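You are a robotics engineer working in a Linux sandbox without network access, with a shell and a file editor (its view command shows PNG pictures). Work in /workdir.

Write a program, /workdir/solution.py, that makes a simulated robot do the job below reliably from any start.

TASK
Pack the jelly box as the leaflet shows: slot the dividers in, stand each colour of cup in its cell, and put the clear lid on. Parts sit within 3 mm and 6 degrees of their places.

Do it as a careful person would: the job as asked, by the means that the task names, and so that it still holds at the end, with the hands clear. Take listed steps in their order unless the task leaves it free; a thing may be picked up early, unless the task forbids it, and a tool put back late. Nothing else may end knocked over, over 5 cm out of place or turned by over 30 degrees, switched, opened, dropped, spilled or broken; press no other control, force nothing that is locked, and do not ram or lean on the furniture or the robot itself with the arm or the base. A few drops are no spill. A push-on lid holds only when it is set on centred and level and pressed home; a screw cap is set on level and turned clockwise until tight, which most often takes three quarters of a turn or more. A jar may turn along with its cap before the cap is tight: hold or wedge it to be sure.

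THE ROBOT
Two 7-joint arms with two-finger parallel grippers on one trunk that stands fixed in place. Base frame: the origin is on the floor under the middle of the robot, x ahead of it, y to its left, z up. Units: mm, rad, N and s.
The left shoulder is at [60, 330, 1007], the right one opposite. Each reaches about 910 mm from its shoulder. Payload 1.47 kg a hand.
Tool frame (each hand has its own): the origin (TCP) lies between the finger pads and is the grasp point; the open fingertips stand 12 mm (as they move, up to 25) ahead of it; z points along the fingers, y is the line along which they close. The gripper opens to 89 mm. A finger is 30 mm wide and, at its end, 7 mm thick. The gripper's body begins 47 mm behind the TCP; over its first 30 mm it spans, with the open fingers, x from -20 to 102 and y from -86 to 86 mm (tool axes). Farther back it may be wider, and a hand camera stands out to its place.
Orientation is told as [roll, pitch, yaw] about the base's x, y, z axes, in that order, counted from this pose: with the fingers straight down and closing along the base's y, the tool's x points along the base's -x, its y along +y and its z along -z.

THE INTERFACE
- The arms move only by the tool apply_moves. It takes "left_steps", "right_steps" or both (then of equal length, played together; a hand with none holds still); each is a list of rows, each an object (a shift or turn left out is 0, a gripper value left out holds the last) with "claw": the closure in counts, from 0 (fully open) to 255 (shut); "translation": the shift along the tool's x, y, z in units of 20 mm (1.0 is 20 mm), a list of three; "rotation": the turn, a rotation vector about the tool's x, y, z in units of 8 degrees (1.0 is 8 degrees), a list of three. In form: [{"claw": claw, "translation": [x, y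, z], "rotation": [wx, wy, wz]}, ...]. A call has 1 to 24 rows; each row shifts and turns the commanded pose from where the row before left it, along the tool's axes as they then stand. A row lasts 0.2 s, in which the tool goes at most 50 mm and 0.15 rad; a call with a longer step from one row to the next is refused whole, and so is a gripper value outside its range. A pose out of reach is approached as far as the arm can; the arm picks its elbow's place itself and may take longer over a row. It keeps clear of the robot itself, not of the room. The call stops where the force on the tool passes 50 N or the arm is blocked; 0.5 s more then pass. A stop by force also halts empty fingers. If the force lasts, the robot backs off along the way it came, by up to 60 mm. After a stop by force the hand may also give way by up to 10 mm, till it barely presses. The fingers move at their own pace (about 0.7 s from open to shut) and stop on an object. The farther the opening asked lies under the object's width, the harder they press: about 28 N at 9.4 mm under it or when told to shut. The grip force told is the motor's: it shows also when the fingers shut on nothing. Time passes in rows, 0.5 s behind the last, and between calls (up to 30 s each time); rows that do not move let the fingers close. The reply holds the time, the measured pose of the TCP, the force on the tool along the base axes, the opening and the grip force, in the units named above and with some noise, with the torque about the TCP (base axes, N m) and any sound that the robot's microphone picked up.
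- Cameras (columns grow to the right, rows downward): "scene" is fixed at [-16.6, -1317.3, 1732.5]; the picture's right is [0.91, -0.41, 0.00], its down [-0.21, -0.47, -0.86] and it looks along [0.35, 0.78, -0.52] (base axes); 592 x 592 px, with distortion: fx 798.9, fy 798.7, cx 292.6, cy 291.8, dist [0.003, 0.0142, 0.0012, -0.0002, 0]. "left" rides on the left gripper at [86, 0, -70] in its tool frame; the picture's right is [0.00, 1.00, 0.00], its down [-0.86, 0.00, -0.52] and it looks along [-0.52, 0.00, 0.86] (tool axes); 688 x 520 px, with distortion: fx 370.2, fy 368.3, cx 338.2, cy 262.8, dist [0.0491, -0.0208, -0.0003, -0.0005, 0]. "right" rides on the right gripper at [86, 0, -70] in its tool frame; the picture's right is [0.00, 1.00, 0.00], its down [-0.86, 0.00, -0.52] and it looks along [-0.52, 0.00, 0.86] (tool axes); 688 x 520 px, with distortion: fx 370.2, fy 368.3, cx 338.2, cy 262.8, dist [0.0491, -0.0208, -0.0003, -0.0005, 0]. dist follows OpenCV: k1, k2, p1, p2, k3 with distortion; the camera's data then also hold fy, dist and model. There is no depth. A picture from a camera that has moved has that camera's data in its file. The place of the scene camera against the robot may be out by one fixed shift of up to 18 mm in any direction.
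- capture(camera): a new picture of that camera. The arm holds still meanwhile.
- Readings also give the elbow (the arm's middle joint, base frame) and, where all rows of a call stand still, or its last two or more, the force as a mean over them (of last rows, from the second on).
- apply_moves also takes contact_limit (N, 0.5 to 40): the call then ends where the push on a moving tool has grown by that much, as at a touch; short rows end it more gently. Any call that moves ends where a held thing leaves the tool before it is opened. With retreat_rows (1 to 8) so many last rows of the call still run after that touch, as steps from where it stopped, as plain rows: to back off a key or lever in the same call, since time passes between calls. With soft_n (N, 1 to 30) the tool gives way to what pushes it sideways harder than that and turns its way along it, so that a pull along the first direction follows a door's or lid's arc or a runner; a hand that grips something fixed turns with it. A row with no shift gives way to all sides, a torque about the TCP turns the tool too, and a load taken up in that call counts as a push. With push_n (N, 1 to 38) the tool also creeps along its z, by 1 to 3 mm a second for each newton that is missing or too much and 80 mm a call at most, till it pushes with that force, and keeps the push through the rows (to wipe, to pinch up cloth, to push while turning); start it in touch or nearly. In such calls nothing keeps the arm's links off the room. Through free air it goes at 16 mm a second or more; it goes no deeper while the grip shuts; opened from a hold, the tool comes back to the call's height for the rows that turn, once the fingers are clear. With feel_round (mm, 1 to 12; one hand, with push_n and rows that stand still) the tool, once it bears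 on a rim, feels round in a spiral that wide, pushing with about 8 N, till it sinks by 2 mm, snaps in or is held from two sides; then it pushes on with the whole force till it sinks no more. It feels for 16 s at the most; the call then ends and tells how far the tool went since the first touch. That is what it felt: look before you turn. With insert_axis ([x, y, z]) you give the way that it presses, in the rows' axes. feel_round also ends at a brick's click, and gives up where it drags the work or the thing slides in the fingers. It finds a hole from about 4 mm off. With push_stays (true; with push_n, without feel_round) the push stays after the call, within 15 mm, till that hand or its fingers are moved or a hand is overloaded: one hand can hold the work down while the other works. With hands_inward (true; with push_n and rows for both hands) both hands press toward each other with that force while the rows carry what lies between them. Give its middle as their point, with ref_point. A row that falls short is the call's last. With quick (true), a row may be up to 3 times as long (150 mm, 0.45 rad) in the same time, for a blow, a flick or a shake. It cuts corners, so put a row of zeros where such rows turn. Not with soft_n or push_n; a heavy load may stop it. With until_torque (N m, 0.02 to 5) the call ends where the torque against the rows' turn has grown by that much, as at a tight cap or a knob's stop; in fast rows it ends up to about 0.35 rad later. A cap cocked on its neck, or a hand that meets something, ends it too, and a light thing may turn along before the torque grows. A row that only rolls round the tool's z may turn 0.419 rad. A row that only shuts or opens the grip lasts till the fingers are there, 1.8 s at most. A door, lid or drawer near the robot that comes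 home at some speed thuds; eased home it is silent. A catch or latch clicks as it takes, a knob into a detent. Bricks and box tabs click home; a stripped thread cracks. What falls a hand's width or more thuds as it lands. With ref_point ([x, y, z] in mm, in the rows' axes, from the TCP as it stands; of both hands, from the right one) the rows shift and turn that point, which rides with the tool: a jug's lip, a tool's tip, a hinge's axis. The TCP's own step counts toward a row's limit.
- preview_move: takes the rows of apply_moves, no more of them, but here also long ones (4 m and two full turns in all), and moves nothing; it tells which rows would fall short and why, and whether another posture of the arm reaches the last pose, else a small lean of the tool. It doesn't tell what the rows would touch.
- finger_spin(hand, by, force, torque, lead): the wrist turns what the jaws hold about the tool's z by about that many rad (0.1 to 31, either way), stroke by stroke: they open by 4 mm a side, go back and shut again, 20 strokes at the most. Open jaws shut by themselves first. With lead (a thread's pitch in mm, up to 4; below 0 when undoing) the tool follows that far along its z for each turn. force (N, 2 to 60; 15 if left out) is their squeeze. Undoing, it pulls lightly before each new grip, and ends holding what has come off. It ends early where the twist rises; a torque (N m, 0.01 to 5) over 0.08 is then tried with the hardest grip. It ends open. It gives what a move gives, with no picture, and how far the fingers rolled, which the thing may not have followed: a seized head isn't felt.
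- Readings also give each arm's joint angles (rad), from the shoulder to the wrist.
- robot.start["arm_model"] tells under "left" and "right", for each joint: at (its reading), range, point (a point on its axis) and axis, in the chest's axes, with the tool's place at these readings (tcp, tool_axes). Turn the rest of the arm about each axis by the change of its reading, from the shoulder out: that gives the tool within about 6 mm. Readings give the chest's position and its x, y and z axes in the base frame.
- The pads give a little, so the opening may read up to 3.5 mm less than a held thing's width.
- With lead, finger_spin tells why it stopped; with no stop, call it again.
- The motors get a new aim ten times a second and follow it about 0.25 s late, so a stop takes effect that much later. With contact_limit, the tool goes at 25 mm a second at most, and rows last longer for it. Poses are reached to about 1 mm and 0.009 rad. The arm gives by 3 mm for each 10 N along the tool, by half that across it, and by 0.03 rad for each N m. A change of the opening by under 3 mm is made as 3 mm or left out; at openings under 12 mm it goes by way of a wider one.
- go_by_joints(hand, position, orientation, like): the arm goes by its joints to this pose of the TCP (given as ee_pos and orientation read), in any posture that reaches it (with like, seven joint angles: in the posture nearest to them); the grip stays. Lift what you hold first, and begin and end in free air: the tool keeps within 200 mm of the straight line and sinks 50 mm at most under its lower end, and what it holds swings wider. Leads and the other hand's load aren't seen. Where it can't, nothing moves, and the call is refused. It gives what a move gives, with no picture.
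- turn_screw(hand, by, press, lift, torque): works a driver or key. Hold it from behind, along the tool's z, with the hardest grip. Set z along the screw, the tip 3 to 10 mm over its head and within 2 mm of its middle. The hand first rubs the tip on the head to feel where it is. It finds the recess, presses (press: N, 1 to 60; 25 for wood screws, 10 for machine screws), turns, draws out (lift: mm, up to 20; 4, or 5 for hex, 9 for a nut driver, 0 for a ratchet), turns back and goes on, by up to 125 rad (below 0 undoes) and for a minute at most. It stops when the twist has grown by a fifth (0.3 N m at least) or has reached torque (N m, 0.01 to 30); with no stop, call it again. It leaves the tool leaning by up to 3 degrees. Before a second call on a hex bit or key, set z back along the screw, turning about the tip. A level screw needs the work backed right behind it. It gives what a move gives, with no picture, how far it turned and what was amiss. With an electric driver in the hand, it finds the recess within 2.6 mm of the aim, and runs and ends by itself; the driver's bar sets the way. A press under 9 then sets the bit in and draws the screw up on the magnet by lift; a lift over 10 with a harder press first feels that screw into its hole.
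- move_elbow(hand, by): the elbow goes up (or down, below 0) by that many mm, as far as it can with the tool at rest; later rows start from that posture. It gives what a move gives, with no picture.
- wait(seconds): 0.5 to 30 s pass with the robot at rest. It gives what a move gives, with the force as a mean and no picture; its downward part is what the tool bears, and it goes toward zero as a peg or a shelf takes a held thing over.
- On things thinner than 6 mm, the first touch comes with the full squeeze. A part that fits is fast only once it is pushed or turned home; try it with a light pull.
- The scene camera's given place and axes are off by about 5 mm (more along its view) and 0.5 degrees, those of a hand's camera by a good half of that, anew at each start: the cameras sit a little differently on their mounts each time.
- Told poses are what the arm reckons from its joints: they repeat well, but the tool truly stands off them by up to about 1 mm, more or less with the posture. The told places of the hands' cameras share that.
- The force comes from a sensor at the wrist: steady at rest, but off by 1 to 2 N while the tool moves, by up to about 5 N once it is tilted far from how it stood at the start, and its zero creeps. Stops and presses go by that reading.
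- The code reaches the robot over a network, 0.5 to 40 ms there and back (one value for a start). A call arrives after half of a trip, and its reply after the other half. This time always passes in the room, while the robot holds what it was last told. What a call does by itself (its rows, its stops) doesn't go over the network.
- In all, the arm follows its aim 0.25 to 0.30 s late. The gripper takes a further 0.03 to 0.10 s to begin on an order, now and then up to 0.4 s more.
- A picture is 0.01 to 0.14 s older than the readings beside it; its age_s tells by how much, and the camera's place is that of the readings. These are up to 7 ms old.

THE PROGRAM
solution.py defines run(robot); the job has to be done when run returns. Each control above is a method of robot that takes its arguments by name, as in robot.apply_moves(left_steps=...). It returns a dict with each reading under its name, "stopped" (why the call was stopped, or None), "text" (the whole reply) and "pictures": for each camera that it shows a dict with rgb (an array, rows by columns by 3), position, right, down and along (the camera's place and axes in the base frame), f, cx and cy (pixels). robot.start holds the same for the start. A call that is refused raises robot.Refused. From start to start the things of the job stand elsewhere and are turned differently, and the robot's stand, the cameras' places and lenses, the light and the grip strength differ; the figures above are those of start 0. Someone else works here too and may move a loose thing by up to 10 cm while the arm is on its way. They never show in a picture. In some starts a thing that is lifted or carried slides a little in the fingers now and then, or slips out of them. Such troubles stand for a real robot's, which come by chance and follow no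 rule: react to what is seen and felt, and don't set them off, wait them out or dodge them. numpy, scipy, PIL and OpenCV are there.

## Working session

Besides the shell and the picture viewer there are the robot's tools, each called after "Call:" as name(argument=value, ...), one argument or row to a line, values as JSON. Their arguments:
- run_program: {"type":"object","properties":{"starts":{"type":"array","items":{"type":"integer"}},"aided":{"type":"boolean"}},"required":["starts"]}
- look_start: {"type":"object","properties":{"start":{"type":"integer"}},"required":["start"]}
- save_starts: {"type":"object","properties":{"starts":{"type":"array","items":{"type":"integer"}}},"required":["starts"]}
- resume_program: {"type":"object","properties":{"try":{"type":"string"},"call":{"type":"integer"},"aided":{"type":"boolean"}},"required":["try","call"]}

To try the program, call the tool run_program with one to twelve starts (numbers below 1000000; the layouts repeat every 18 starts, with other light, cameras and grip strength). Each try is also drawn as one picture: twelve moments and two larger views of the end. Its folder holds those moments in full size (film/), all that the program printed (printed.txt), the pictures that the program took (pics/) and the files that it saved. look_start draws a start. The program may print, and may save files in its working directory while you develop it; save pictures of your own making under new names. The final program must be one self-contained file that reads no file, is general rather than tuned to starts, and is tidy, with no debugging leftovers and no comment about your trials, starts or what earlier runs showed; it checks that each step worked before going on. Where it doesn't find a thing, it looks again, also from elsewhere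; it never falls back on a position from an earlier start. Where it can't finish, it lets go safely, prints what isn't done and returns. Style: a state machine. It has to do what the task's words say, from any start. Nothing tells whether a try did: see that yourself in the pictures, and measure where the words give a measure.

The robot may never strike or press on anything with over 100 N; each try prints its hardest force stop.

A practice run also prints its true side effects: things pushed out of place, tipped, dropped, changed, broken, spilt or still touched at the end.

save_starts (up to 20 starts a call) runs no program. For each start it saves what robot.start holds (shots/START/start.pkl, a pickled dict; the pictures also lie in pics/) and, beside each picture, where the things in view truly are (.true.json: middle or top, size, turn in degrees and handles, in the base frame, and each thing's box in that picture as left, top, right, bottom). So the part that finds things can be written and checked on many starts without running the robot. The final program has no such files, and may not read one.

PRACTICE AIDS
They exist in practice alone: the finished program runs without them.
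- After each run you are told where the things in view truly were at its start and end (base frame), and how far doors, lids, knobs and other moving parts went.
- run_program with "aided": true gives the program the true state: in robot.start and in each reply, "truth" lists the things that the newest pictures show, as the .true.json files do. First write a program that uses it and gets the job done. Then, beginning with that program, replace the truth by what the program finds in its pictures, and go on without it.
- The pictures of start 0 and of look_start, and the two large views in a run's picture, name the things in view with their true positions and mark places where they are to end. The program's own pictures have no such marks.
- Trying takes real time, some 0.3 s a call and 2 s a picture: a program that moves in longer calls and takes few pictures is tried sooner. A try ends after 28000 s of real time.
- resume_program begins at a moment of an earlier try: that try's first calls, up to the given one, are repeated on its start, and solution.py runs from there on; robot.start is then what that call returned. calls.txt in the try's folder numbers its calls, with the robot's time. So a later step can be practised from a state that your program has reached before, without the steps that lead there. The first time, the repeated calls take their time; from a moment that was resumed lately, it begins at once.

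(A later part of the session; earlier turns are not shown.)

```bash
cd /workdir; cat dev/p9_job.py
```

```text
# ---------------------------------------------------------------- the job

STEPS = ((0,), (1, 2, 3), (4, 5, 6, 7), (8, 9, 10, 11), (12,))
# how far a load may have slid down in the fingers unseen
SLIDE = 12.5
# the score from which a cup that was searched for in close pictures counts as found
SURE = 0.55
# yaw from the direction of the reach, and where the box's middle is to lie in the tool's frame
CALIBRATION_VIEWS = ((40, (30, 0, 250)), (40, (0, 70, 170)), (40, (0, -70, 170)), (130, (0, 0, 165)),
                     (220, (0, 0, 165)), (310, (0, 0, 165)), (310, (0, 0, 130)))


def tool_yaw(pose):
    return np.arctan2(-pose[0, 1], pose[1, 1])


class Job:
    """The state machine: each state is a method that returns the next state, or None at the end."""

    def __init__(self, robot):
        self.robot = robot
        self.arms = [Arm(robot, "right"), Arm(robot, "left")]
        self.room = Room(self.arms, min(arm.pose[2, 3] for arm in self.arms) - 40)
        self.pairs, self.surveys, self.calibrated = [], 0, False
        self.seated, self.guesses, self.contents_checked = {}, [], True
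        self.move, self.place, self.passing, self.origin, self.views, self.target = None, None, False, None, [], None
        self.nudge, self.hand_side, self.tries, self.carries, self.complaints = np.zeros(3), 1, 0, 0, []

    def run(self):
        """A refused call, or a reckoning that comes out empty or singular, is a setback like any other."""
        state = self.survey
        while state is not None:
            try:
                trace('state', self, state)  # DEV
                state = state()
            except (Setback, self.robot.Refused, ArithmeticError, LookupError, ValueError) as setback:
                print("setback:", setback)
                say('SETBACK', setback, '' if isinstance(setback, Setback) else traceback.format_exc())  # DEV
                self.complaints.append(str(setback))
                hopeless = len(self.complaints) > 12 or self.complaints[-4:] == [str(setback)] * 4
                state = self.give_up if hopeless else self.recover

    # ---- helpers

    def park(self, arm):
        if not arm.parked:
            travel(self.room, arm, arm.linkage.solve(arm.parking)[0][0])
            arm.parked = True

    def other(self):
        return next(arm for arm in self.arms if arm is not self.arm)

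    def take_over(self, arm):
        """Makes room for an arm by parking the other."""
        self.arm = arm
        self.park(self.other())

    def look_at(self, target, **wishes):
        joints = viewpoint(self.room, self.arm, target, **wishes)
        if joints is None:
            raise Setback(f"the {self.arm.side} hand finds no place to look from")
        travel(self.room, self.arm, joints)
        return self.arm.look()

    def look_twice(self, thing, yaw, height=120):
        """Pictures of a thing from two sides, the first one across the yaw."""
        wishes = dict(spot=(24, 0, height), period=np.pi, ignored=(thing,))
        first = self.look_at(thing.middle(), yaw=yaw + np.pi / 2, **wishes)
        return [first, self.look_at(thing.middle(), yaw=tool_yaw(first.tool) + np.pi / 2, **wishes)]

    def put_box(self, pose):
        """Notes the box's pose; what is seated in it goes along."""
        box = self.room.box
        if pose[:3, 0] @ box.pose[:3, 0] < 0:
            pose = pose @ flat(0, 0, 0, np.pi)
        for thing in self.seated.values():
            thing.pose = pose @ inverse(box.pose) @ thing.pose
        box.pose = pose

    def loose(self):
        return [thing for thing in self.room.things if thing not in self.seated.values()]

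    def unseat(self, things):
        self.seated = {index: thing for index, thing in self.seated.items() if thing not in things}

    def goal_of(self, index):
        return self.room.box.pose @ self.room.box.places()[index][1]

    def goals(self):
        return self.move.goals if self.place is None else [(0, self.goal_of(self.place))]

    def place_of(self, thing):
        """The place in which a thing already stands, though perhaps a little off or turned; else None."""
        for index, (name, _) in enumerate(Box.places()):
            if name == thing.name and thing.tilt() < 0.1 and gap_between(thing.pose, self.goal_of(index))[0] < 6:
                return index
        return None

    def is_seated(self, thing, index, within):
        off = inverse(self.goal_of(index)) @ thing.pose
        shift = carry(off, UP * thing.height / 2) - UP * thing.height / 2
        turned = 0 if isinstance(thing, Cup) else abs(wrap(yaw_of(off), np.pi))
        say('seat', thing.name, shift.round(1), np.degrees([turned, thing.tilt()]).round(1))  # DEV
        return np.hypot(*shift[:2]) < within and shift[2] < 3 and max(turned, thing.tilt()) < np.radians(4)

    # ---- states: getting to know the table

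    def survey(self):
        """Each hand takes pairs of pictures over its half of the table; a repeat looks from other places."""
        self.pairs, (dx, dy, dz) = [], ((0, 0, 0), (50, 70, 0), (-20, -70, 40))[self.surveys % 3]
        self.surveys += 1
        for arm in sorted(self.arms, key=lambda arm: arm is not self.arm):
            self.take_over(arm)
            arm.set_opening(0)
            inner, outer = (-20, -270) if arm.outward < 0 else (180, 450)
            for x, y, lean in ((370, inner, 0), (560, inner, 0), (510, inner, -25),
                               (510, outer, -25), (560, outer, 0), (370, outer, 0)):
                yaws = np.radians([0, 20, -20, 40, -40])
                poses = [frame((x + dx, y + dy - 25, 1120 + dz), pointing(yaw, np.radians(lean))) for yaw in yaws]
                cost, joints = rate(self.room, arm, poses, arm.opening)
                if np.isfinite(cost).any():
                    travel(self.room, arm, joints[np.argmin(cost + 30 * np.abs(yaws))])
                    first = arm.look()
                    arm.glide(arm.pose @ frame((0, 50, 0)), 30)
                    self.pairs.append((first, arm.look()))
        return self.recognise if self.calibrated else self.find_table

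    def survey_points(self):
        return agreed_points([DepthMap(*pair) for pair in self.pairs])

    def find_table(self):
        points = self.survey_points()
        level = table_level(points) + Board.height / 2
        fit = find_box(sum(self.pairs, ()), level)
        say('table', level, fit.pose[:3, 3], fit.share)  # DEV
        if fit.share < 0.15:
            raise Setback("the box is not to be seen")
        self.room.box = Box(fit.pose)
        self.room.floor = level - Board.height
        self.room.map_clutter(points)
        return self.calibrate_cameras

    def calibrate_cameras(self):
        """Each hand looks at the box from all sides; the nearer one also feels how high its floor lies."""
        box = self.room.box
        nearer, farther = sorted(self.arms, key=lambda arm: np.linalg.norm(arm.linkage.shoulder - box.pose[:3, 3]))
        for arm in (nearer, farther):
            self.take_over(arm)
            reach = box.pose[:3, 3] - arm.linkage.shoulder
            pictures = [self.look_at(box.pose[:3, 3], spot=spot, yaw=np.arctan2(reach[1], reach[0]) + np.radians(yaw))
                        for yaw, spot in CALIBRATION_VIEWS]
            if arm is nearer:
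                box.pose = calibrate(pictures, box, 10)
                box.pose[2, 3] = self.feel_floor() - FLOOR
            box.pose = calibrate(pictures, box, 0)
        self.room.floor, self.calibrated = box.pose[2, 3] - Board.height, True
        return self.recognise

    def feel_floor(self):
        """The height at which the shut fingers touch the box's floor."""
        arm, start = self.arm, carry(self.room.box.pose, UP * (FLOOR + 14))
        leans, yaws = np.radians(np.meshgrid([0, 12, -12, 24, -24], np.arange(0, 360, 15))).reshape(2, -1)
        poses = [frame(start, pointing(yaw, lean)) @ frame(-UP * tip_reach(0)) for yaw, lean in zip(yaws, leans)]
        cost, joints = rate(self.room, arm, poses, 0, HOVER)
        best = np.argmin(cost + 100 * np.abs(leans))
        if np.isinf(cost[best]):
            raise Setback("the box is out of reach")
        travel(self.room, arm, joints[best])
        touched = arm.glide(poses[best], 4, contact_limit=3) and not arm.glide(shifted(poses[best], -UP * 22), 1, contact_limit=2)
        height = carry(arm.pose, hand_skin(0)[0])[:, 2].min() + 0.3 * max(arm.wrench[2], 0)
        say('touch', touched, height, arm.wrench[:3])  # DEV
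        arm.rise(HOVER + 14)
        if not touched:
            raise Setback("the box's floor is not where it seemed to be")
        return height

    def recognise(self):
        room, pictures, seated = self.room, sum(self.pairs, ()), list(self.seated.values())
        level = room.box.pose[2, 3]
        fits = [fit_outline(pictures, room.box, pose, (4, 4, 0, 0, 0, 2), (10, 6, 4, 3))
                for pose in (room.box.pose, find_box(pictures, level).pose)]
        fit = max(fits, key=lambda fit: fit.share)
        say('box', [round(f.share, 2) for f in fits])  # DEV
        if fit.share < 0.25:
            raise Setback("the box is not to be seen")
        self.put_box(fit.pose)
        room.board = find_board(pictures, level)
        room.holder = find_holder(pictures, room.board, room.box)
        room.things = seated + find_lid(pictures, level)
        find_dividers(pictures, room, [(name, self.goal_of(index)) for index, (name, _) in enumerate(Box.places())
                                       if index not in self.seated])
        cups, self.guesses = find_cups(pictures, room.board, room.box, seated)
        room.things += cups
        room.map_clutter(self.survey_points())
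        trace('world', self)  # DEV
        return self.look_closer

    def look_closer(self):
        """Looks from near by wherever the survey showed something like a missing cup."""
        room = self.room
        for guess in self.guesses:
            cups = [thing for thing in room.things if isinstance(thing, Cup)]
            if sum(cup.name == guess.name for cup in cups) > 1 or any(cup.distance(guess.middle()) < 5 for cup in cups):
                continue
            self.take_over(min(self.arms, key=lambda arm: np.linalg.norm(arm.linkage.shoulder - guess.middle())))
            if viewpoint(room, self.arm, guess.middle(), (24, 0, 150)) is not None:
                score, cup = search_cup(self.look_twice(guess, 0, 150), guess, room)
                say('closer', guess.name, guess.middle(), score, true_of(cup, cup.pose))  # DEV
                if score > SURE:
                    room.things.append(cup)
                    room.map_clutter(self.survey_points())
        return self.choose

    # ---- states: one carry

    def open_places(self):
        """Those of the leaflet's first step that isn't done."""
        steps = [[index for index in step if index not in self.seated] for step in STEPS]
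        return next(filter(None, steps), [])

    def choose(self):
        """Picks the next carry. Strays in or on the box come first."""
        room, places, wanted = self.room, Box.places(), self.open_places()
        if not wanted:
            return self.finish
        strays = [thing for thing in self.loose() if room.box.holds(carry(thing.pose, thing.skin())).any()]
        if self.seated and not self.contents_checked and not strays:
            return self.check_contents
        room.box.rings = [Ring(carry(inverse(room.box.pose) @ cup.pose, UP * cup.height))
                          for cup in self.seated.values() if isinstance(cup, Cup) and wanted[0] in STEPS[-1]]
        if strays and wanted[0] in STEPS[-1] and not self.contents_checked:
            wanted = []
        self.carries += 1
        if self.carries > 60:
            return self.give_up
        pool = strays or [thing for thing in self.loose() if any(places[index][0] == thing.name for index in wanted)]
        if not pool:
            raise Setback("not found: " + ", ".join(places[index][0] for index in wanted))
        if strays:
            wanted.sort(key=lambda index: np.linalg.norm(self.goal_of(index)[:3, 3] - strays[0].pose[:3, 3]))
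        elif wanted[0] in STEPS[1]:
            wanted.sort(key=lambda index: -self.goal_of(index)[0, 3])
        if (self.plan_packing(self.arms, pool, wanted) or self.plan_resting(self.arms, pool) or self.plan_passing(pool)
                or self.plan_dragging(pool) or self.plan_clearing(pool)):
            return self.inspect
        raise Setback("no way to get hold of: " + ", ".join(thing.name for thing in pool))

    def adopt(self, plans, passing=False):
        """Takes the first plan for which there is room. A plan is a place (or None) and options for plan_move."""
        for self.room.leeway in (0, 4, 8, 12):
            for place, options in plans:
                moves = [move for move in (plan_move(self.room, *option) for option in options) if move]
                if moves:
                    self.move, self.place, self.passing = min(moves, key=lambda move: move.cost), place, passing
                    return True
        self.room.leeway = 0
        return False

    def plan_packing(self, arms, pool, wanted):
        """Straight into the box."""
        return self.adopt([(index, [(arms, thing, thing.grips(), [(0, self.goal_of(index))]) for thing in pool
                                    if thing.name == Box.places()[index][0] and self.place_of(thing) in (None, index)])
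                           for index in wanted])

    def plan_resting(self, arms, pool):
        """To a place on the board where it is handier or out of the way."""
        return self.adopt([(None, [(arms, thing, thing.grips() + thing.other_grips(),
                                    resting_places(self.room, self.arms, thing, stage))])
                           for stage in range(2) for thing in pool])

    def plan_passing(self, pool):
        """A divider that lies flat is taken by its edges and handed to the other hand."""
        return self.adopt([(None, [([arm], thing, thing.pinches(), meeting_places(self.room, arm)) for arm in self.arms])
                           for thing in pool if isinstance(thing, Divider)], passing=True)

    def plan_dragging(self, pool):
        """One that is hemmed in is first dragged into the open."""
        return self.adopt([(None, [([arm], thing, thing.presses(), open_ground(self.room, arm, thing)) for arm in self.arms])
                           for thing in pool if isinstance(thing, Divider)])

    def plan_clearing(self, pool):
        """Moves what may be in the fingers' way, nearest first: loose things, once each, and what is packed round a stray."""
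        skin = np.vstack([carry(thing.pose, thing.skin()) for thing in pool])
        gaps = {thing: thing.distance(skin).min() for thing in self.room.things}
        near = [thing for thing in self.loose() if thing not in pool and not thing.moved and gaps[thing] < 35]
        if self.room.box.holds(skin).any():
            near += [thing for index, thing in self.seated.items() if index not in STEPS[0] or len(self.seated) == 1]
        if not self.plan_resting(self.arms, sorted(near, key=lambda thing: gaps[thing] + 8 * isinstance(thing, Divider))):
            return False
        self.unseat([self.move.thing])
        return True

    def find_twists(self, pictures):
        for thing in self.room.things:
            if self.place_of(thing) in STEPS[1]:
                thing.find_twist(pictures, self.room.covers(thing))

    def measure(self, thing, pictures):
        """Corrects a thing's pose from close pictures, all of which must show it there."""
        fit = thing.refit(pictures, self.room.covers(thing))
        trace('fit', self, thing, fit)  # DEV
        if fit.share < 0.35 or not fit.in_all():
            raise Setback(f"the {thing.name} is not where it was")
        thing.pose = fit.pose

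    def inspect(self):
        """Measures the thing from near by and plans again with what that shows."""
        room, thing = self.room, self.move.thing
        self.take_over(self.move.arm)
        self.arm.set_opening(self.move.grip.wide)
        self.views = self.look_twice(thing, yaw_of(thing.pose) if not isinstance(thing, Cup) or thing.tilt() > 0.3
                                     else tool_yaw(self.arm.pose) + np.pi / 2)
        if room.box.holds(thing.middle()):
            self.find_twists(self.views)
        if isinstance(thing, Cup):
            fit = thing.refit(self.views, room.covers(thing))
            if fit.share < 0.8:
                score, cup = search_cup(self.views, thing, room)
                say('refound', fit.share, score, true_of(cup, cup.pose))  # DEV
                if score > max(fit.share * fit.in_all() + 0.1, SURE):
                    thing.pose = cup.pose
        self.measure(thing, self.views)
        if isinstance(thing, Divider) and thing.fallen():
            thing.find_top(self.views)
        if self.place is not None and self.is_seated(thing, self.place, 5.0) and self.confirm(thing, self.views):
            return self.choose
        self.move = plan_move(room, [self.arm], thing, self.move.grips, self.goals())
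        if self.move is None:
            return self.choose
        return self.drag if isinstance(self.move.grip, Press) else self.grasp

    def drag(self):
        arm, thing, grip = self.arm, self.move.thing, self.move.grip
        _, _, pose, above = best_pose(self.room, arm, thing, [(0, thing.pose)], grip.pose, 0)
        _, (_, goal), _, _ = best_pose(self.room, arm, thing, self.move.goals, grip.pose, 0, (thing,))
        travel(self.room, arm, above)
        touched = arm.lower(raised(pose, -9), 3, arm.weigh()) is not None and arm.pose[2, 3] < pose[2, 3] + 3
        if touched:
            arm.glide(shifted(arm.pose, (goal - thing.pose)[:3, 3]), 4, push_n=4)
            say('dragged', (goal - thing.pose)[:3, 3], (arm.pose - pose)[:3, 3], arm.wrench, arm.stopped)  # DEV
            thing.pose = goal
        arm.rise(HOVER, 8)
        if not touched:
            raise Setback(f"the fingers missed the {thing.name}")
        return self.choose

    def grasp(self):
        """Comes down on the thing, with a last look on the way unless the other hand holds it, and shuts the fingers."""
        arm, thing, grip = self.arm, self.move.thing, self.move.grip
        _, _, pose, above = best_pose(self.room, arm, thing, [(0, thing.pose)], grip.pose, grip.wide)
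        travel(self.room, arm, above)
        if self.other().load is None:
            self.measure(thing, self.views + [arm.look()])
        pose = min(tool_poses(thing, thing.pose, grip.pose), key=lambda option: gap_between(option, pose)[1])
        free = arm.weigh()
        clear = all(arm.lower(raised(pose, height), 4, free) is None for height in (36, 20, 0))
        if isinstance(grip, Pinch) and (not clear or arm.lower(raised(pose, -6), 2.5, free) is not None):
            say('touched', (inverse(arm.pose) @ pose)[:3, 3], arm.wrench - free)  # DEV
            pose = raised(pose, np.clip(arm.pose[2, 3] + grip.clearance - pose[2, 3], -4, 4))
        miss, arm.grip = (inverse(arm.pose) @ pose)[:3, 3], grip
        if np.hypot(*miss[:2]) < 2.5 and miss[2] < 2.5:
            arm.set_opening(grip.tight)
            if arm.squeeze < 7 and grip.tight:
                arm.set_opening(grip.tight - 3)
        say('grip', thing.name, arm.side, 'cost', round(grip.cost), round(self.move.cost), miss, arm.opening, arm.squeeze, arm.stopped or '')  # DEV
        if not arm.holds():
            arm.set_opening(grip.wide)
            arm.glide(raised(arm.pose, HOVER), 15)
            raise Setback(f"the fingers missed the {thing.name}")
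        arm.load, arm.load_pose = thing, frame(miss * [1, 0, 1]) @ inverse(grip.pose)
        self.origin, self.nudge, self.tries = pose @ inverse(grip.pose), np.zeros(3), 0
        return self.straighten if self.place_of(thing) in STEPS[1] else self.lift

    def straighten(self):
        """A short divider that is turned in its slot is wedged there, so it is turned back where it stands."""
        arm, thing = self.arm, self.move.thing
        options = tool_poses(thing, self.goal_of(self.place_of(thing)), inverse(arm.load_pose))
        self.target = min(options, key=lambda pose: gap_between(pose, arm.pose)[1])
        arm.glide(self.target, 2, contact_limit=8)
        say('straightened', arm.stopped, arm.wrench, gap_between(arm.pose, self.target))  # DEV
        return self.lift if self.place is None else self.let_go

    def lift(self):
        """Lifts the load clear, or has the other hand let go of it."""
        giver = self.other()
        if giver.load is None:
            self.arm.rise(20, 4)
            self.arm.rise(HOVER - 20)
        else:
            giver.load, self.origin = None, None
            giver.set_opening(giver.grip.loose)
            giver.glide(raised(giver.pose, HOVER), 8)
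            self.park(giver)
        return self.carry

    def hand_over(self):
        """The other hand is to take the divider by its faces."""
        thing, taker = self.arm.carried(), self.other()
        if not (self.plan_packing([taker], [thing], self.open_places()) or self.plan_resting([taker], [thing])):
            raise Setback(f"the {taker.side} hand can't take the {thing.name} over")
        self.arm = taker
        taker.set_opening(self.move.grip.wide)
        return self.grasp

    def check_box(self, picture):
        """Corrects the box's pose from a picture. Tells whether it was still there."""
        fit = self.room.box.refit([picture], self.room.covers(self.room.box))
        trace('fit', self, self.room.box, fit)  # DEV
        if fit.share > 0.35:
            self.put_box(fit.pose)
        return fit.share > 0.35

    def measure_box(self, pictures):
        if not any([self.check_box(picture) for picture in pictures]):
            raise Setback("the box is not where it was")

    def hold_over(self, height):
        """Holds the load over its place, looks at both and aims anew. Tells whether the box is still there."""
        arm, thing = self.arm, self.move.thing
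        across, self.hand_side = self.target[:3, 1], -self.hand_side
        aside = thing.aside * (self.hand_side * across + np.cross(across, UP) / 2)
        if not arm.glide(shifted(self.target, UP * height + aside), 8, contact_limit=5):
            arm.rise(HOVER - height)
            raise Setback(f"something is in the way of the {thing.name}")
        picture = arm.look()
        fit = arm.carried().refit_held(picture)
        trace('held', self, thing, fit)  # DEV
        if fit.share > 0.3:
            arm.load_pose = inverse(arm.pose) @ fit.pose
        if not self.check_box(picture):
            return False
        options = tool_poses(thing, self.goal_of(self.place), inverse(arm.load_pose))
        self.target = shifted(min(options, key=lambda pose: np.dot(gap_between(pose, self.target), (1, 100))), self.nudge)
        if self.room.hand_room(arm, self.target[None], self.move.grip.loose, (thing,))[0] < -1:
            raise Setback(f"the {thing.name} can't be set down as it is held")
        return True

    def carry(self):
        arm, thing = self.arm, self.move.thing
        for held in (inverse(arm.load_pose), self.move.grip.pose):
            cost, _, self.target, above = best_pose(self.room, arm, thing, self.goals(), held, self.move.grip.loose, (thing,))
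            if np.isfinite(cost):
                break
        else:
            raise Setback(f"the {thing.name} can't be set down as it is held")
        travel(self.room, arm, above)
        if self.passing:
            arm.glide(self.target, 15)
            return self.hand_over
        if self.place is None:
            return self.set_down
        return self.align if self.hold_over(HOVER) else self.search_box

    def align(self):
        """Looks from just over the goal till the aim stays the same."""
        for _ in range(4):
            aim = self.target
            if not self.hold_over(self.move.thing.mouth):
                return self.search_box
            if np.hypot(*(self.target - aim)[:2, 3]) < 1.2 and gap_between(self.target, aim)[1] < 0.02:
                break
        return self.set_down

    def search_box(self):
        box = self.room.box
        self.arm.rise(HOVER - self.move.thing.mouth)
        pictures = [self.look_at(box.middle(), spot=(30, side * 60, 270)) for side in (-1, 1)]
        fit = find_box(pictures, box.pose[2, 3], box.pose[:2, 3] + [[-260], [260]], self.arm.carried().covers())
        self.tries += 3
        if fit.share < 0.35 or self.tries > 9:
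            raise Setback("the box is not where it was")
        self.put_box(fit.pose)
        return self.carry

    def set_down(self):
        """Lowers the load till it bears. If it catches on the way, the torque tells where, and so which way to shift it."""
        arm, thing, borne = self.arm, self.move.thing, None
        free = arm.weigh()
        for height, force in thing.legs:
            if borne is None:
                borne = arm.lower(shifted(self.target, UP * height), force, free)
                if height > 0: say('leg', height, (arm.pose[:2, 3] - self.target[:2, 3]))  # DEV
        short = arm.pose[2, 3] - self.target[2, 3]
        say('down', round(short, 1), (arm.pose[:2, 3] - self.target[:2, 3]), borne)  # DEV
        if short < (2 * SLIDE if self.place is None else SLIDE):
            return self.let_go
        if self.place is None:
            arm.rise(HOVER - short, 5)
            raise Setback(f"something is in the way of the {thing.name}")
        foot = arm.carried().pose[:3, 3] - arm.pose[:3, 3]
        spot = np.cross(UP, borne[3:] - np.cross(foot, borne[:3]))
        self.nudge, self.tries = self.nudge + thing.dodge * spot / np.linalg.norm(spot), self.tries + 2
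        say('caught at', spot / borne[2], 'nudge', self.nudge)  # DEV
        arm.rise(thing.mouth - short, 5)
        if self.tries > 9:
            raise Setback(f"the {thing.name} doesn't go in")
        return self.align

    def let_go(self):
        arm = self.arm
        arm.load.pose, arm.load.moved = shifted(self.target, -self.nudge) @ arm.load_pose, True
        arm.load = None
        arm.set_opening(self.move.grip.loose)
        arm.rise(20, 5)
        arm.rise(HOVER - 20)
        return self.choose if self.place is None else self.verify

    def confirm(self, thing, pictures):
        """Measures the box and the thing in the same pictures, and notes the thing as seated if it is."""
        self.measure_box(pictures)
        self.measure(thing, pictures)
        if self.is_seated(thing, self.place, 2.0):
            self.seated[self.place] = thing
        return self.place in self.seated

    def verify(self):
        """Looks whether the thing sits in its place. If not, it stays loose and is taken again."""
        self.confirm(self.move.thing, self.look_twice(self.move.thing, yaw_of(self.goal_of(self.place))))
        self.contents_checked &= len(self.seated) != STEPS[-1][0]
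        return self.choose

    def check_contents(self):
        """After a setback, and before the lid goes on, all must still sit right.

        What is in doubt counts as loose again, and so do the cups beside a turned divider."""
        room = self.room
        pictures = self.look_twice(room.box, yaw_of(room.box.pose), 180)
        self.measure_box(pictures)
        self.find_twists(pictures)
        turned = [thing for index, thing in self.seated.items()
                  if isinstance(thing, Divider) and not self.is_seated(thing, index, 4)]
        doubtful = list(turned)
        for index, cup in self.seated.items():
            if isinstance(cup, Cup):
                fit = cup.refit(pictures, room.covers(cup))
                trace('fit', self, cup, fit)  # DEV
                if (fit.share < 0.35 or not self.is_seated(Cup(fit.pose, cup.colour), index, 2.4)
                        or any(divider.distance(cup.middle()) < 45 for divider in turned)):
                    doubtful.append(cup)
        self.unseat(doubtful)
        self.contents_checked = True
        return self.choose

    # ---- states: trouble and the end

    def recover(self):
        """Puts a load back where it came from, or else on the board; with empty hands, looks at the whole table afresh."""
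        self.contents_checked = False
        if self.arm.load is None and self.other().load is not None:
            self.take_over(self.other())
        arm = self.arm
        if arm.load is not None and not arm.holds():
            self.room.things.remove(arm.load)
            arm.load = None
            arm.rise(max(self.room.floor + 120 - arm.pose[2, 3], 0))
        if arm.load is None:
            return self.survey
        goals = [(-20, self.origin)] * (self.origin is not None) + resting_places(self.room, self.arms, arm.load, 0)
        self.move, self.place, self.passing = Move(0, arm, arm.load, arm.grip, [], goals), None, False
        self.nudge, self.tries = np.zeros(3), 0
        return self.carry

    def give_up(self):
        try:
            for arm in self.arms:
                if arm.load is not None:
                    arm.load = None
                    arm.glide(shifted(arm.pose, -UP * 300), 3, contact_limit=3)
                    arm.set_opening(arm.grip.loose)
                    arm.rise(HOVER)
            for arm in self.arms:
                self.park(arm)
        except (Setback, self.robot.Refused) as setback:
            print("setback:", setback)
        print("Not done:", ", ".join(name for index, (name, _) in enumerate(Box.places()) if index not in self.seated))

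    def finish(self):
        for arm in self.arms:
            self.park(arm)
        print("The box is packed and the lid is on.")


def run(robot):
    Job(robot).run()
```

```bash
cd /workdir; sed -n 1,300p dev/p5_things.py
```

```text
# ---------------------------------------------------------------- the things of the job

FLOOR = 4.0
PITCH = 50.5
COLOURS = ("purple", "green", "orange", "red")
LEAFLET_ROWS = (COLOURS, COLOURS[::-1])
ROUND = np.array([[np.cos(a), np.sin(a), 0] for a in np.radians(np.arange(0, 360, 7.5))])


def block_distance(blocks, points):
    nearest = np.full(points.shape[:-1], np.inf)
    for middle, half in blocks:
        outside = np.abs(carry(inverse(middle), points)) - half
        nearest = np.minimum(nearest, np.linalg.norm(np.maximum(outside, 0), axis=-1) + np.minimum(outside.max(-1), 0))
    return nearest


def post_distance(points, radius, low, high):
    """Distance from a round post on the z axis."""
    outside = np.stack([np.hypot(points[..., 0], points[..., 1]) - radius,
                        np.maximum(low - points[..., 2], points[..., 2] - high)], -1)
    return np.linalg.norm(np.maximum(outside, 0), axis=-1) + np.minimum(outside.max(-1), 0)


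def block_skin(blocks, spacing):
    """Points on the faces of blocks."""
    points = []
    for middle, half in blocks:
        steps = [np.linspace(-1, 1, int(np.ceil(2 * size / spacing)) + 1) for size in half]
        grid = np.stack(np.meshgrid(*steps), -1).reshape(-1, 3)
        points.append(carry(middle, grid[np.abs(grid).max(1) == 1] * half))
    return np.vstack(points)


def straight(start, end, outward, count):
    """Outline points along a line."""
    start, end = np.array(start, float), np.array(end, float)
    way = (end - start) / np.linalg.norm(end - start)
    return np.linspace(start, end, count), np.tile(way, (count, 1)), np.tile(np.array(outward, float), (count, 1))


def joined(parts):
    return [np.vstack(part) for part in zip(*parts)]


class Grip:
    """A way to hold a thing: `point` (own frame) lies `depth` behind the fingertips and `aside` along the tool's x.

    The thing is `width` wide there. The fingers come `wide` open, are asked for `tight` and let go to `loose`."""

    def __init__(self, cost, point, yaw, lean, depth, aside, width, wide, tight, loose):
        self.cost, self.width, self.wide, self.tight, self.loose = cost, width, wide, tight, loose
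        self.pose = frame(point, pointing(yaw, np.radians(lean))) @ frame((-aside, 0, depth - tip_reach(width)))


ON_FACE = frame(UP * 15, turn([-np.pi / 2, 0, 0]))


class Pinch(Grip):
    """The fingertips take a divider that lies flat by its long edges. They first go on down till they touch the ground."""

    clearance = 2.0

    def __init__(self, cost, along, yaw, lean):
        super().__init__(cost, (along, 0, 1.5), yaw, lean, depth_for(3 - self.clearance, lean), 0, 30, 37, 25, 39)
        self.pose = ON_FACE @ self.pose


class Press(Grip):
    """The shut fingertips stand just over the face of a divider that lies flat, ready to drag it."""

    def __init__(self, yaw, lean):
        super().__init__(2 * abs(lean), (0, 0, 1.5), np.radians(yaw), lean, depth_for(-3, lean), 0, 0, 0, 0, 0)
        self.pose = ON_FACE @ self.pose


def depth_for(drop, lean, aside=0.0):
    """The depth of a leaning grip whose lowest corner lies `drop` under the point held."""
    return (drop - (15 - abs(aside)) * abs(np.sin(np.radians(lean)))) / np.cos(np.radians(lean))


class Thing:
    """A thing on the table. Its pose is that of the middle of its foot, with x along its length.

    legs: it is lowered in legs, each down to a height over its seat (mm) and with a limit to the force (N).
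    mouth, aside: how far over and beside its goal it is held to be looked at.
    dodge: where it catches on something, how far it is shifted toward that spot.
    overhang: how far it may stand out over the board's edge."""

    name, blocks, span, height = "", (), 130.0, 0.0
    mouth, aside, dodge, overhang = 37.0, 0.0, -1.0, 0.0
    legs = ((37, 3), (32, 3), (28, 3), (20, 3), (5, 8), (-9, 5))

    def __init__(self, pose):
        self.pose, self.moved = pose, False

    def distance(self, points):
        return block_distance(placed(self.pose, self.blocks), points)

    def near(self, points, within):
        """A quick test that no point within that distance fails."""
        return np.abs(points[..., :2] - self.pose[:2, 3]).max(-1) < self.span + within

    def covers(self):
        """The blocks by which it hides other things."""
        return placed(self.pose, self.blocks)

    def spins(self, pose):
        """The turns about its own z in which it is the same."""
        return 0.0, np.pi

    def other_grips(self):
        """Those that serve only to move it about outside the box."""
        return []

    def skin(self):
        return block_skin(self.blocks, 12.0)

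    def middle(self):
        return carry(self.pose, UP * self.height / 2)

    def tilt(self):
        return np.arccos(np.clip(self.pose[2, 2], -1, 1))


class Board(Thing):
    name, span, height, half = "board", 405.0, 9.0, np.array([375.0, 145.0])
    blocks = [block((-375, 375), (-145, 145), (0, 9))]

    def outlines(self, eye):
        return [(lambda colours: -blueness(colours), block_outline(self.blocks, eye, 12.0))]

    def top(self):
        return self.pose[2, 3] + self.height

    def inset(self, points):
        """How far inside the board's edge points lie."""
        return (self.half - np.abs(carry(inverse(self.pose), points)[..., :2])).min(-1)


class Holder(Thing):
    """The block in whose grooves the dividers stand."""

    name, height = "holder", 17.0
    blocks = [block((-114, 114), (-52, 52), (0, 15.5))]

    def holds(self, points):
        return np.all(np.abs(carry(inverse(self.pose), points)[..., :2]) < (112, 50), axis=-1)


class Box(Thing):
    """rings: those of the cups in it, which show through the lid better than the walls do."""

    name, height, rings = "box", 28.0, ()
    walls = ([block((-104.6, 104.6), (side * 49.9, side * 53.5), (3.5, 28)) for side in (-1, 1)]
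             + [block((side * 101.2, side * 104.6), (-53.5, 53.5), (3.5, 28)) for side in (-1, 1)])
    blocks = walls + [block((-111, 111), (-60, 60), (0, FLOOR))] + [
        block((side * 94, side * 102), (-6, 6), (0, 30)) for side in (-1, 1)]

    def outlines(self, eye):
        points, tangents, outward = block_outline(self.walls, eye)
        off_ribs = np.abs(points[:, 1]) > 12
        walls = [(blueness, (points[off_ribs], tangents[off_ribs], outward[off_ribs]))]
        return walls + [outline for ring in self.rings for outline in ring.outlines(eye)]

    def holds(self, points):
        return np.all(np.abs(carry(inverse(self.pose), points)[..., :2]) < (104, 53), axis=-1)

    def refit(self, pictures, hiding):
        return fit_outline(pictures, self, self.pose, (4, 4, 0, 0, 0, 2), (10, 6, 4, 3), hiding)

    @staticmethod
    def places():
        """What goes where, in the leaflet's order: (name, pose in the box)."""
        places = [("long divider", flat(0, 0, FLOOR))]
        places += [("short divider", flat(k * PITCH, 0, FLOOR, np.pi / 2)) for k in (0, -1, 1)]
        for side, row in zip((1, -1), LEAFLET_ROWS):
            places += [(colour + " cup", flat((k - 1.5) * PITCH, side * PITCH / 2, FLOOR)) for k, colour in enumerate(row)]
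        return places + [("lid", flat(0, 0, FLOOR))]


class Divider(Thing):
    height, mouth, aside = 30.0, 48.0, 15.0
    legs = tuple((height, 3) for height in (46, 37, 32, 28, 24, 20, 16)) + ((5, 8), (-9, 5))
    LENGTHS = {"long divider": 201.0, "short divider": 99.0}
    OVERTURN = frame(UP * 30, np.diag([1.0, -1.0, -1.0]))

    def __init__(self, pose, name):
        super().__init__(pose)
        self.name, self.end, self.long = name, self.LENGTHS[name] / 2, name == "long divider"
        self.blocks = [block((-self.end, self.end), (-1.5, 1.5), (0, 30))]

    def fallen(self):
        return self.tilt() > 0.55

    def grips(self):
        """By the top edge, with the end on the camera's side in view."""
        return [Grip(abs(lean) + cost, (self.end - inset, 0, 30), np.pi, lean, depth_for(14, lean), 0, 3, 22, 0, 13)
                for lean in range(-40, 41, 10) for inset, cost in ((74, 0), (25, 25))]

    def other_grips(self):
        """With the very fingertips, where something lies close beside it."""
        return [Grip(60 + abs(lean), UP * 30, np.pi, lean, depth_for(8, lean), 0, 3, 14, 0, 13) for lean in (0, 10, -10)]

    def pinches(self):
        """They leave room for the other hand's grip."""
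        spots = ((25, 0), (0, 8), (85, 10)) if self.long else ((30, 0),)
        return [Pinch(cost + 2 * abs(lean), side * along, yaw, lean)
                for along, cost in spots for side in (-1, 1) for yaw in (0, np.pi) for lean in (0, 8, -8, 16, -16)]

    @staticmethod
    def presses():
        return [Press(yaw, lean) for yaw in (0, 90, 180, 270) for lean in (0, 10, -10)]

    def find_top(self, pictures):
        """The notches tell which edge of a fallen divider is its top."""
        xs, zs = ((-PITCH, 0, PITCH), (19, 23, 27)) if self.long else ((0,), (3, 7, 11))
        spots = [[[(x + shift + beside, 0, z) for x in xs for z in zs] for shift in range(-3, 4)] for beside in (-6, 0, 6)]

        def notched(pose):
            colours = [picture.colours(picture.project(carry(pose, spots))) for picture in pictures]
            left, middle, right = np.log(np.concatenate(colours, 2) + 12)
            return np.linalg.norm([middle - left, middle - right], axis=-1).min(0).mean(1).max()

        say('notches', notched(self.pose), notched(self.pose @ self.OVERTURN))  # DEV
        self.pose = max(self.pose, self.pose @ self.OVERTURN, key=notched)

    def find_twist(self, pictures, hiding):
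        """A knock can turn a short divider about the spot where it crosses the long one."""
        found = [best_shift(pictures, self, self.pose @ flat(0, 0, 0, yaw), grid(1, 1), 2.5, hiding)
                 for yaw in np.radians(np.arange(-25, 26))]
        pose, score = max(found, key=lambda pair: pair[1])
        if score > 0.6:
            self.pose = pose

    def fit_fallen(self, pictures, pose, reaches, hiding):
        """A slant across so narrow a face shows only roughly, so a slight one counts as none."""
        fit = fit_outline(pictures, self, pose, (3, 3, 3, 8, 2, 2), reaches, hiding)
        slant = wrap(np.arctan2(fit.pose[2, 2], fit.pose[2, 1]), np.pi)
        say('off flat', np.degrees(slant))  # DEV
        if abs(slant) < 0.26:
            level = fit.pose @ frame(UP * 15, turn([slant, 0, 0])) @ frame(-UP * 15)
            fit = fit_outline(pictures, self, level, (2, 2, 2, 0, 1, 1), (4, 3), hiding)
        return fit

    def refit(self, pictures, hiding):
        """If it doesn't fit where it was, it may have caught on something and stand higher or tipped."""
        if self.fallen():
            pose, _ = best_shift(pictures, self, self.pose, grid(6, 2.0, (-4, 0, 4)), 3.0, hiding)
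            return self.fit_fallen(pictures, pose, (8, 6, 4, 3), hiding)
        fits = [fit_outline(pictures, self, self.pose, (4, 3, 3, 0, 2, 2), (10, 6, 4, 3), hiding)]
        if np.any(fits[0].hits < 0.6 * fits[0].seen):
            tipped = [self.pose @ frame(axes=turn([0, tip, 0])) for tip in np.linspace(-16, 16, 17) / self.end]
            found = [best_shift(pictures, self, pose, grid(0, 1, np.arange(0, 33, 1.5)), 2.5, hiding) for pose in tipped]
            pose, _ = max(found, key=lambda pair: pair[1])
            fits.append(fit_outline(pictures, self, pose, (4, 3, 2, 0, 1, 2), (6, 4, 3), hiding))
        return max(fits, key=lambda fit: fit.share)

    def refit_held(self, picture):
        """Seen edge-on it is a strip. Where the strip stops, and where its top ends, tell its slide and its tip."""
        eye = carry(inverse(self.pose), picture.eye[:3, 3])
        side = np.sign(eye[0])
        along = np.arange(self.end - 25, self.end + 35, 0.1)
        spots = np.stack(np.meshgrid(side * along, np.arange(-4.5, 4.6, 0.25), [30]), -1).reshape(-1, len(along), 3)
        lanes = np.log(picture.colours(picture.project(carry(self.pose, spots))) + 12)
        left, middle, right = lanes[:-20], ndimage.uniform_filter1d(lanes, 3, axis=0)[10:-10], lanes[20:]
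        strips = np.linalg.norm(middle - np.array([left, right, (left + right) / 2]), axis=3).min(0)
        lane = np.average(np.arange(len(strips)), weights=strips[:, 100:280].mean(1) ** 4).round().astype(int)
        strip, middle = strips[max(lane - 2, 0):lane + 3].max(0), middle[lane]
        before = np.roll(ndimage.minimum_filter1d(strip, 11), 9)
        after = np.roll(ndimage.uniform_filter1d(strip, 11), -9)
        edge = np.linalg.norm(np.roll(middle, 2, 0) - np.roll(middle, -2, 0), axis=1)
        mottle = np.linalg.norm(np.roll(middle, 5, 0) - np.roll(middle, 18, 0), axis=1)
        stop = (before - after) / (before + after + 0.15) * (1 + np.minimum(edge / (before + 0.1), 1)) - np.minimum(mottle, 0.6)
        slides, tips = np.reshape(np.meshgrid(np.arange(-12, 12, 0.1), np.radians(np.arange(-12, 12.1, 0.5))), (2, -1))
        pivot = carry(inverse(self.pose), picture.tool[:3, 3])

        def corner(height):
            x, z = side * self.end - pivot[0], height - pivot[2]
            x, z = (pivot[0] + slides + x * np.cos(tips) + z * np.sin(tips), pivot[2] + z * np.cos(tips) - x * np.sin(tips))
            return side * (eye[0] + (x - eye[0]) * (eye[2] - 30) / (eye[2] - z))

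        top, foot = corner(30), corner(0)
        found = np.interp(np.maximum(top, foot), along, stop)
        crease = np.interp(top, along, np.tanh(edge / 0.1)) * (top < foot - 1)
        best = np.argmax(found + 0.25 * crease - 0.3 * (slides / 12) ** 2 - 1.2 * np.abs(tips))
        pose = self.pose @ frame(pivot + [slides[best], 0, 0], turn([0, tips[best], 0])) @ frame(-pivot)
        self.found = found[best],  # DEV
        return Fit(pose, [30], [30 * (found[best] > 0.5)])

    def outlines(self, eye):
        """The bright top edge, with those ends that show against what lies behind; of a fallen one, all that is pale."""
        if self.fallen():
            return [(pallor, block_outline(self.blocks, eye, 3.0))]
        end, parts = self.end, []
        for side in (-1, 1):
            parts.append(straight((3 - end, side * 1.5, 30), (end - 3, side * 1.5, 30), (0, side, 0), int(end / 2)))
            if side * eye[0] < end:
```

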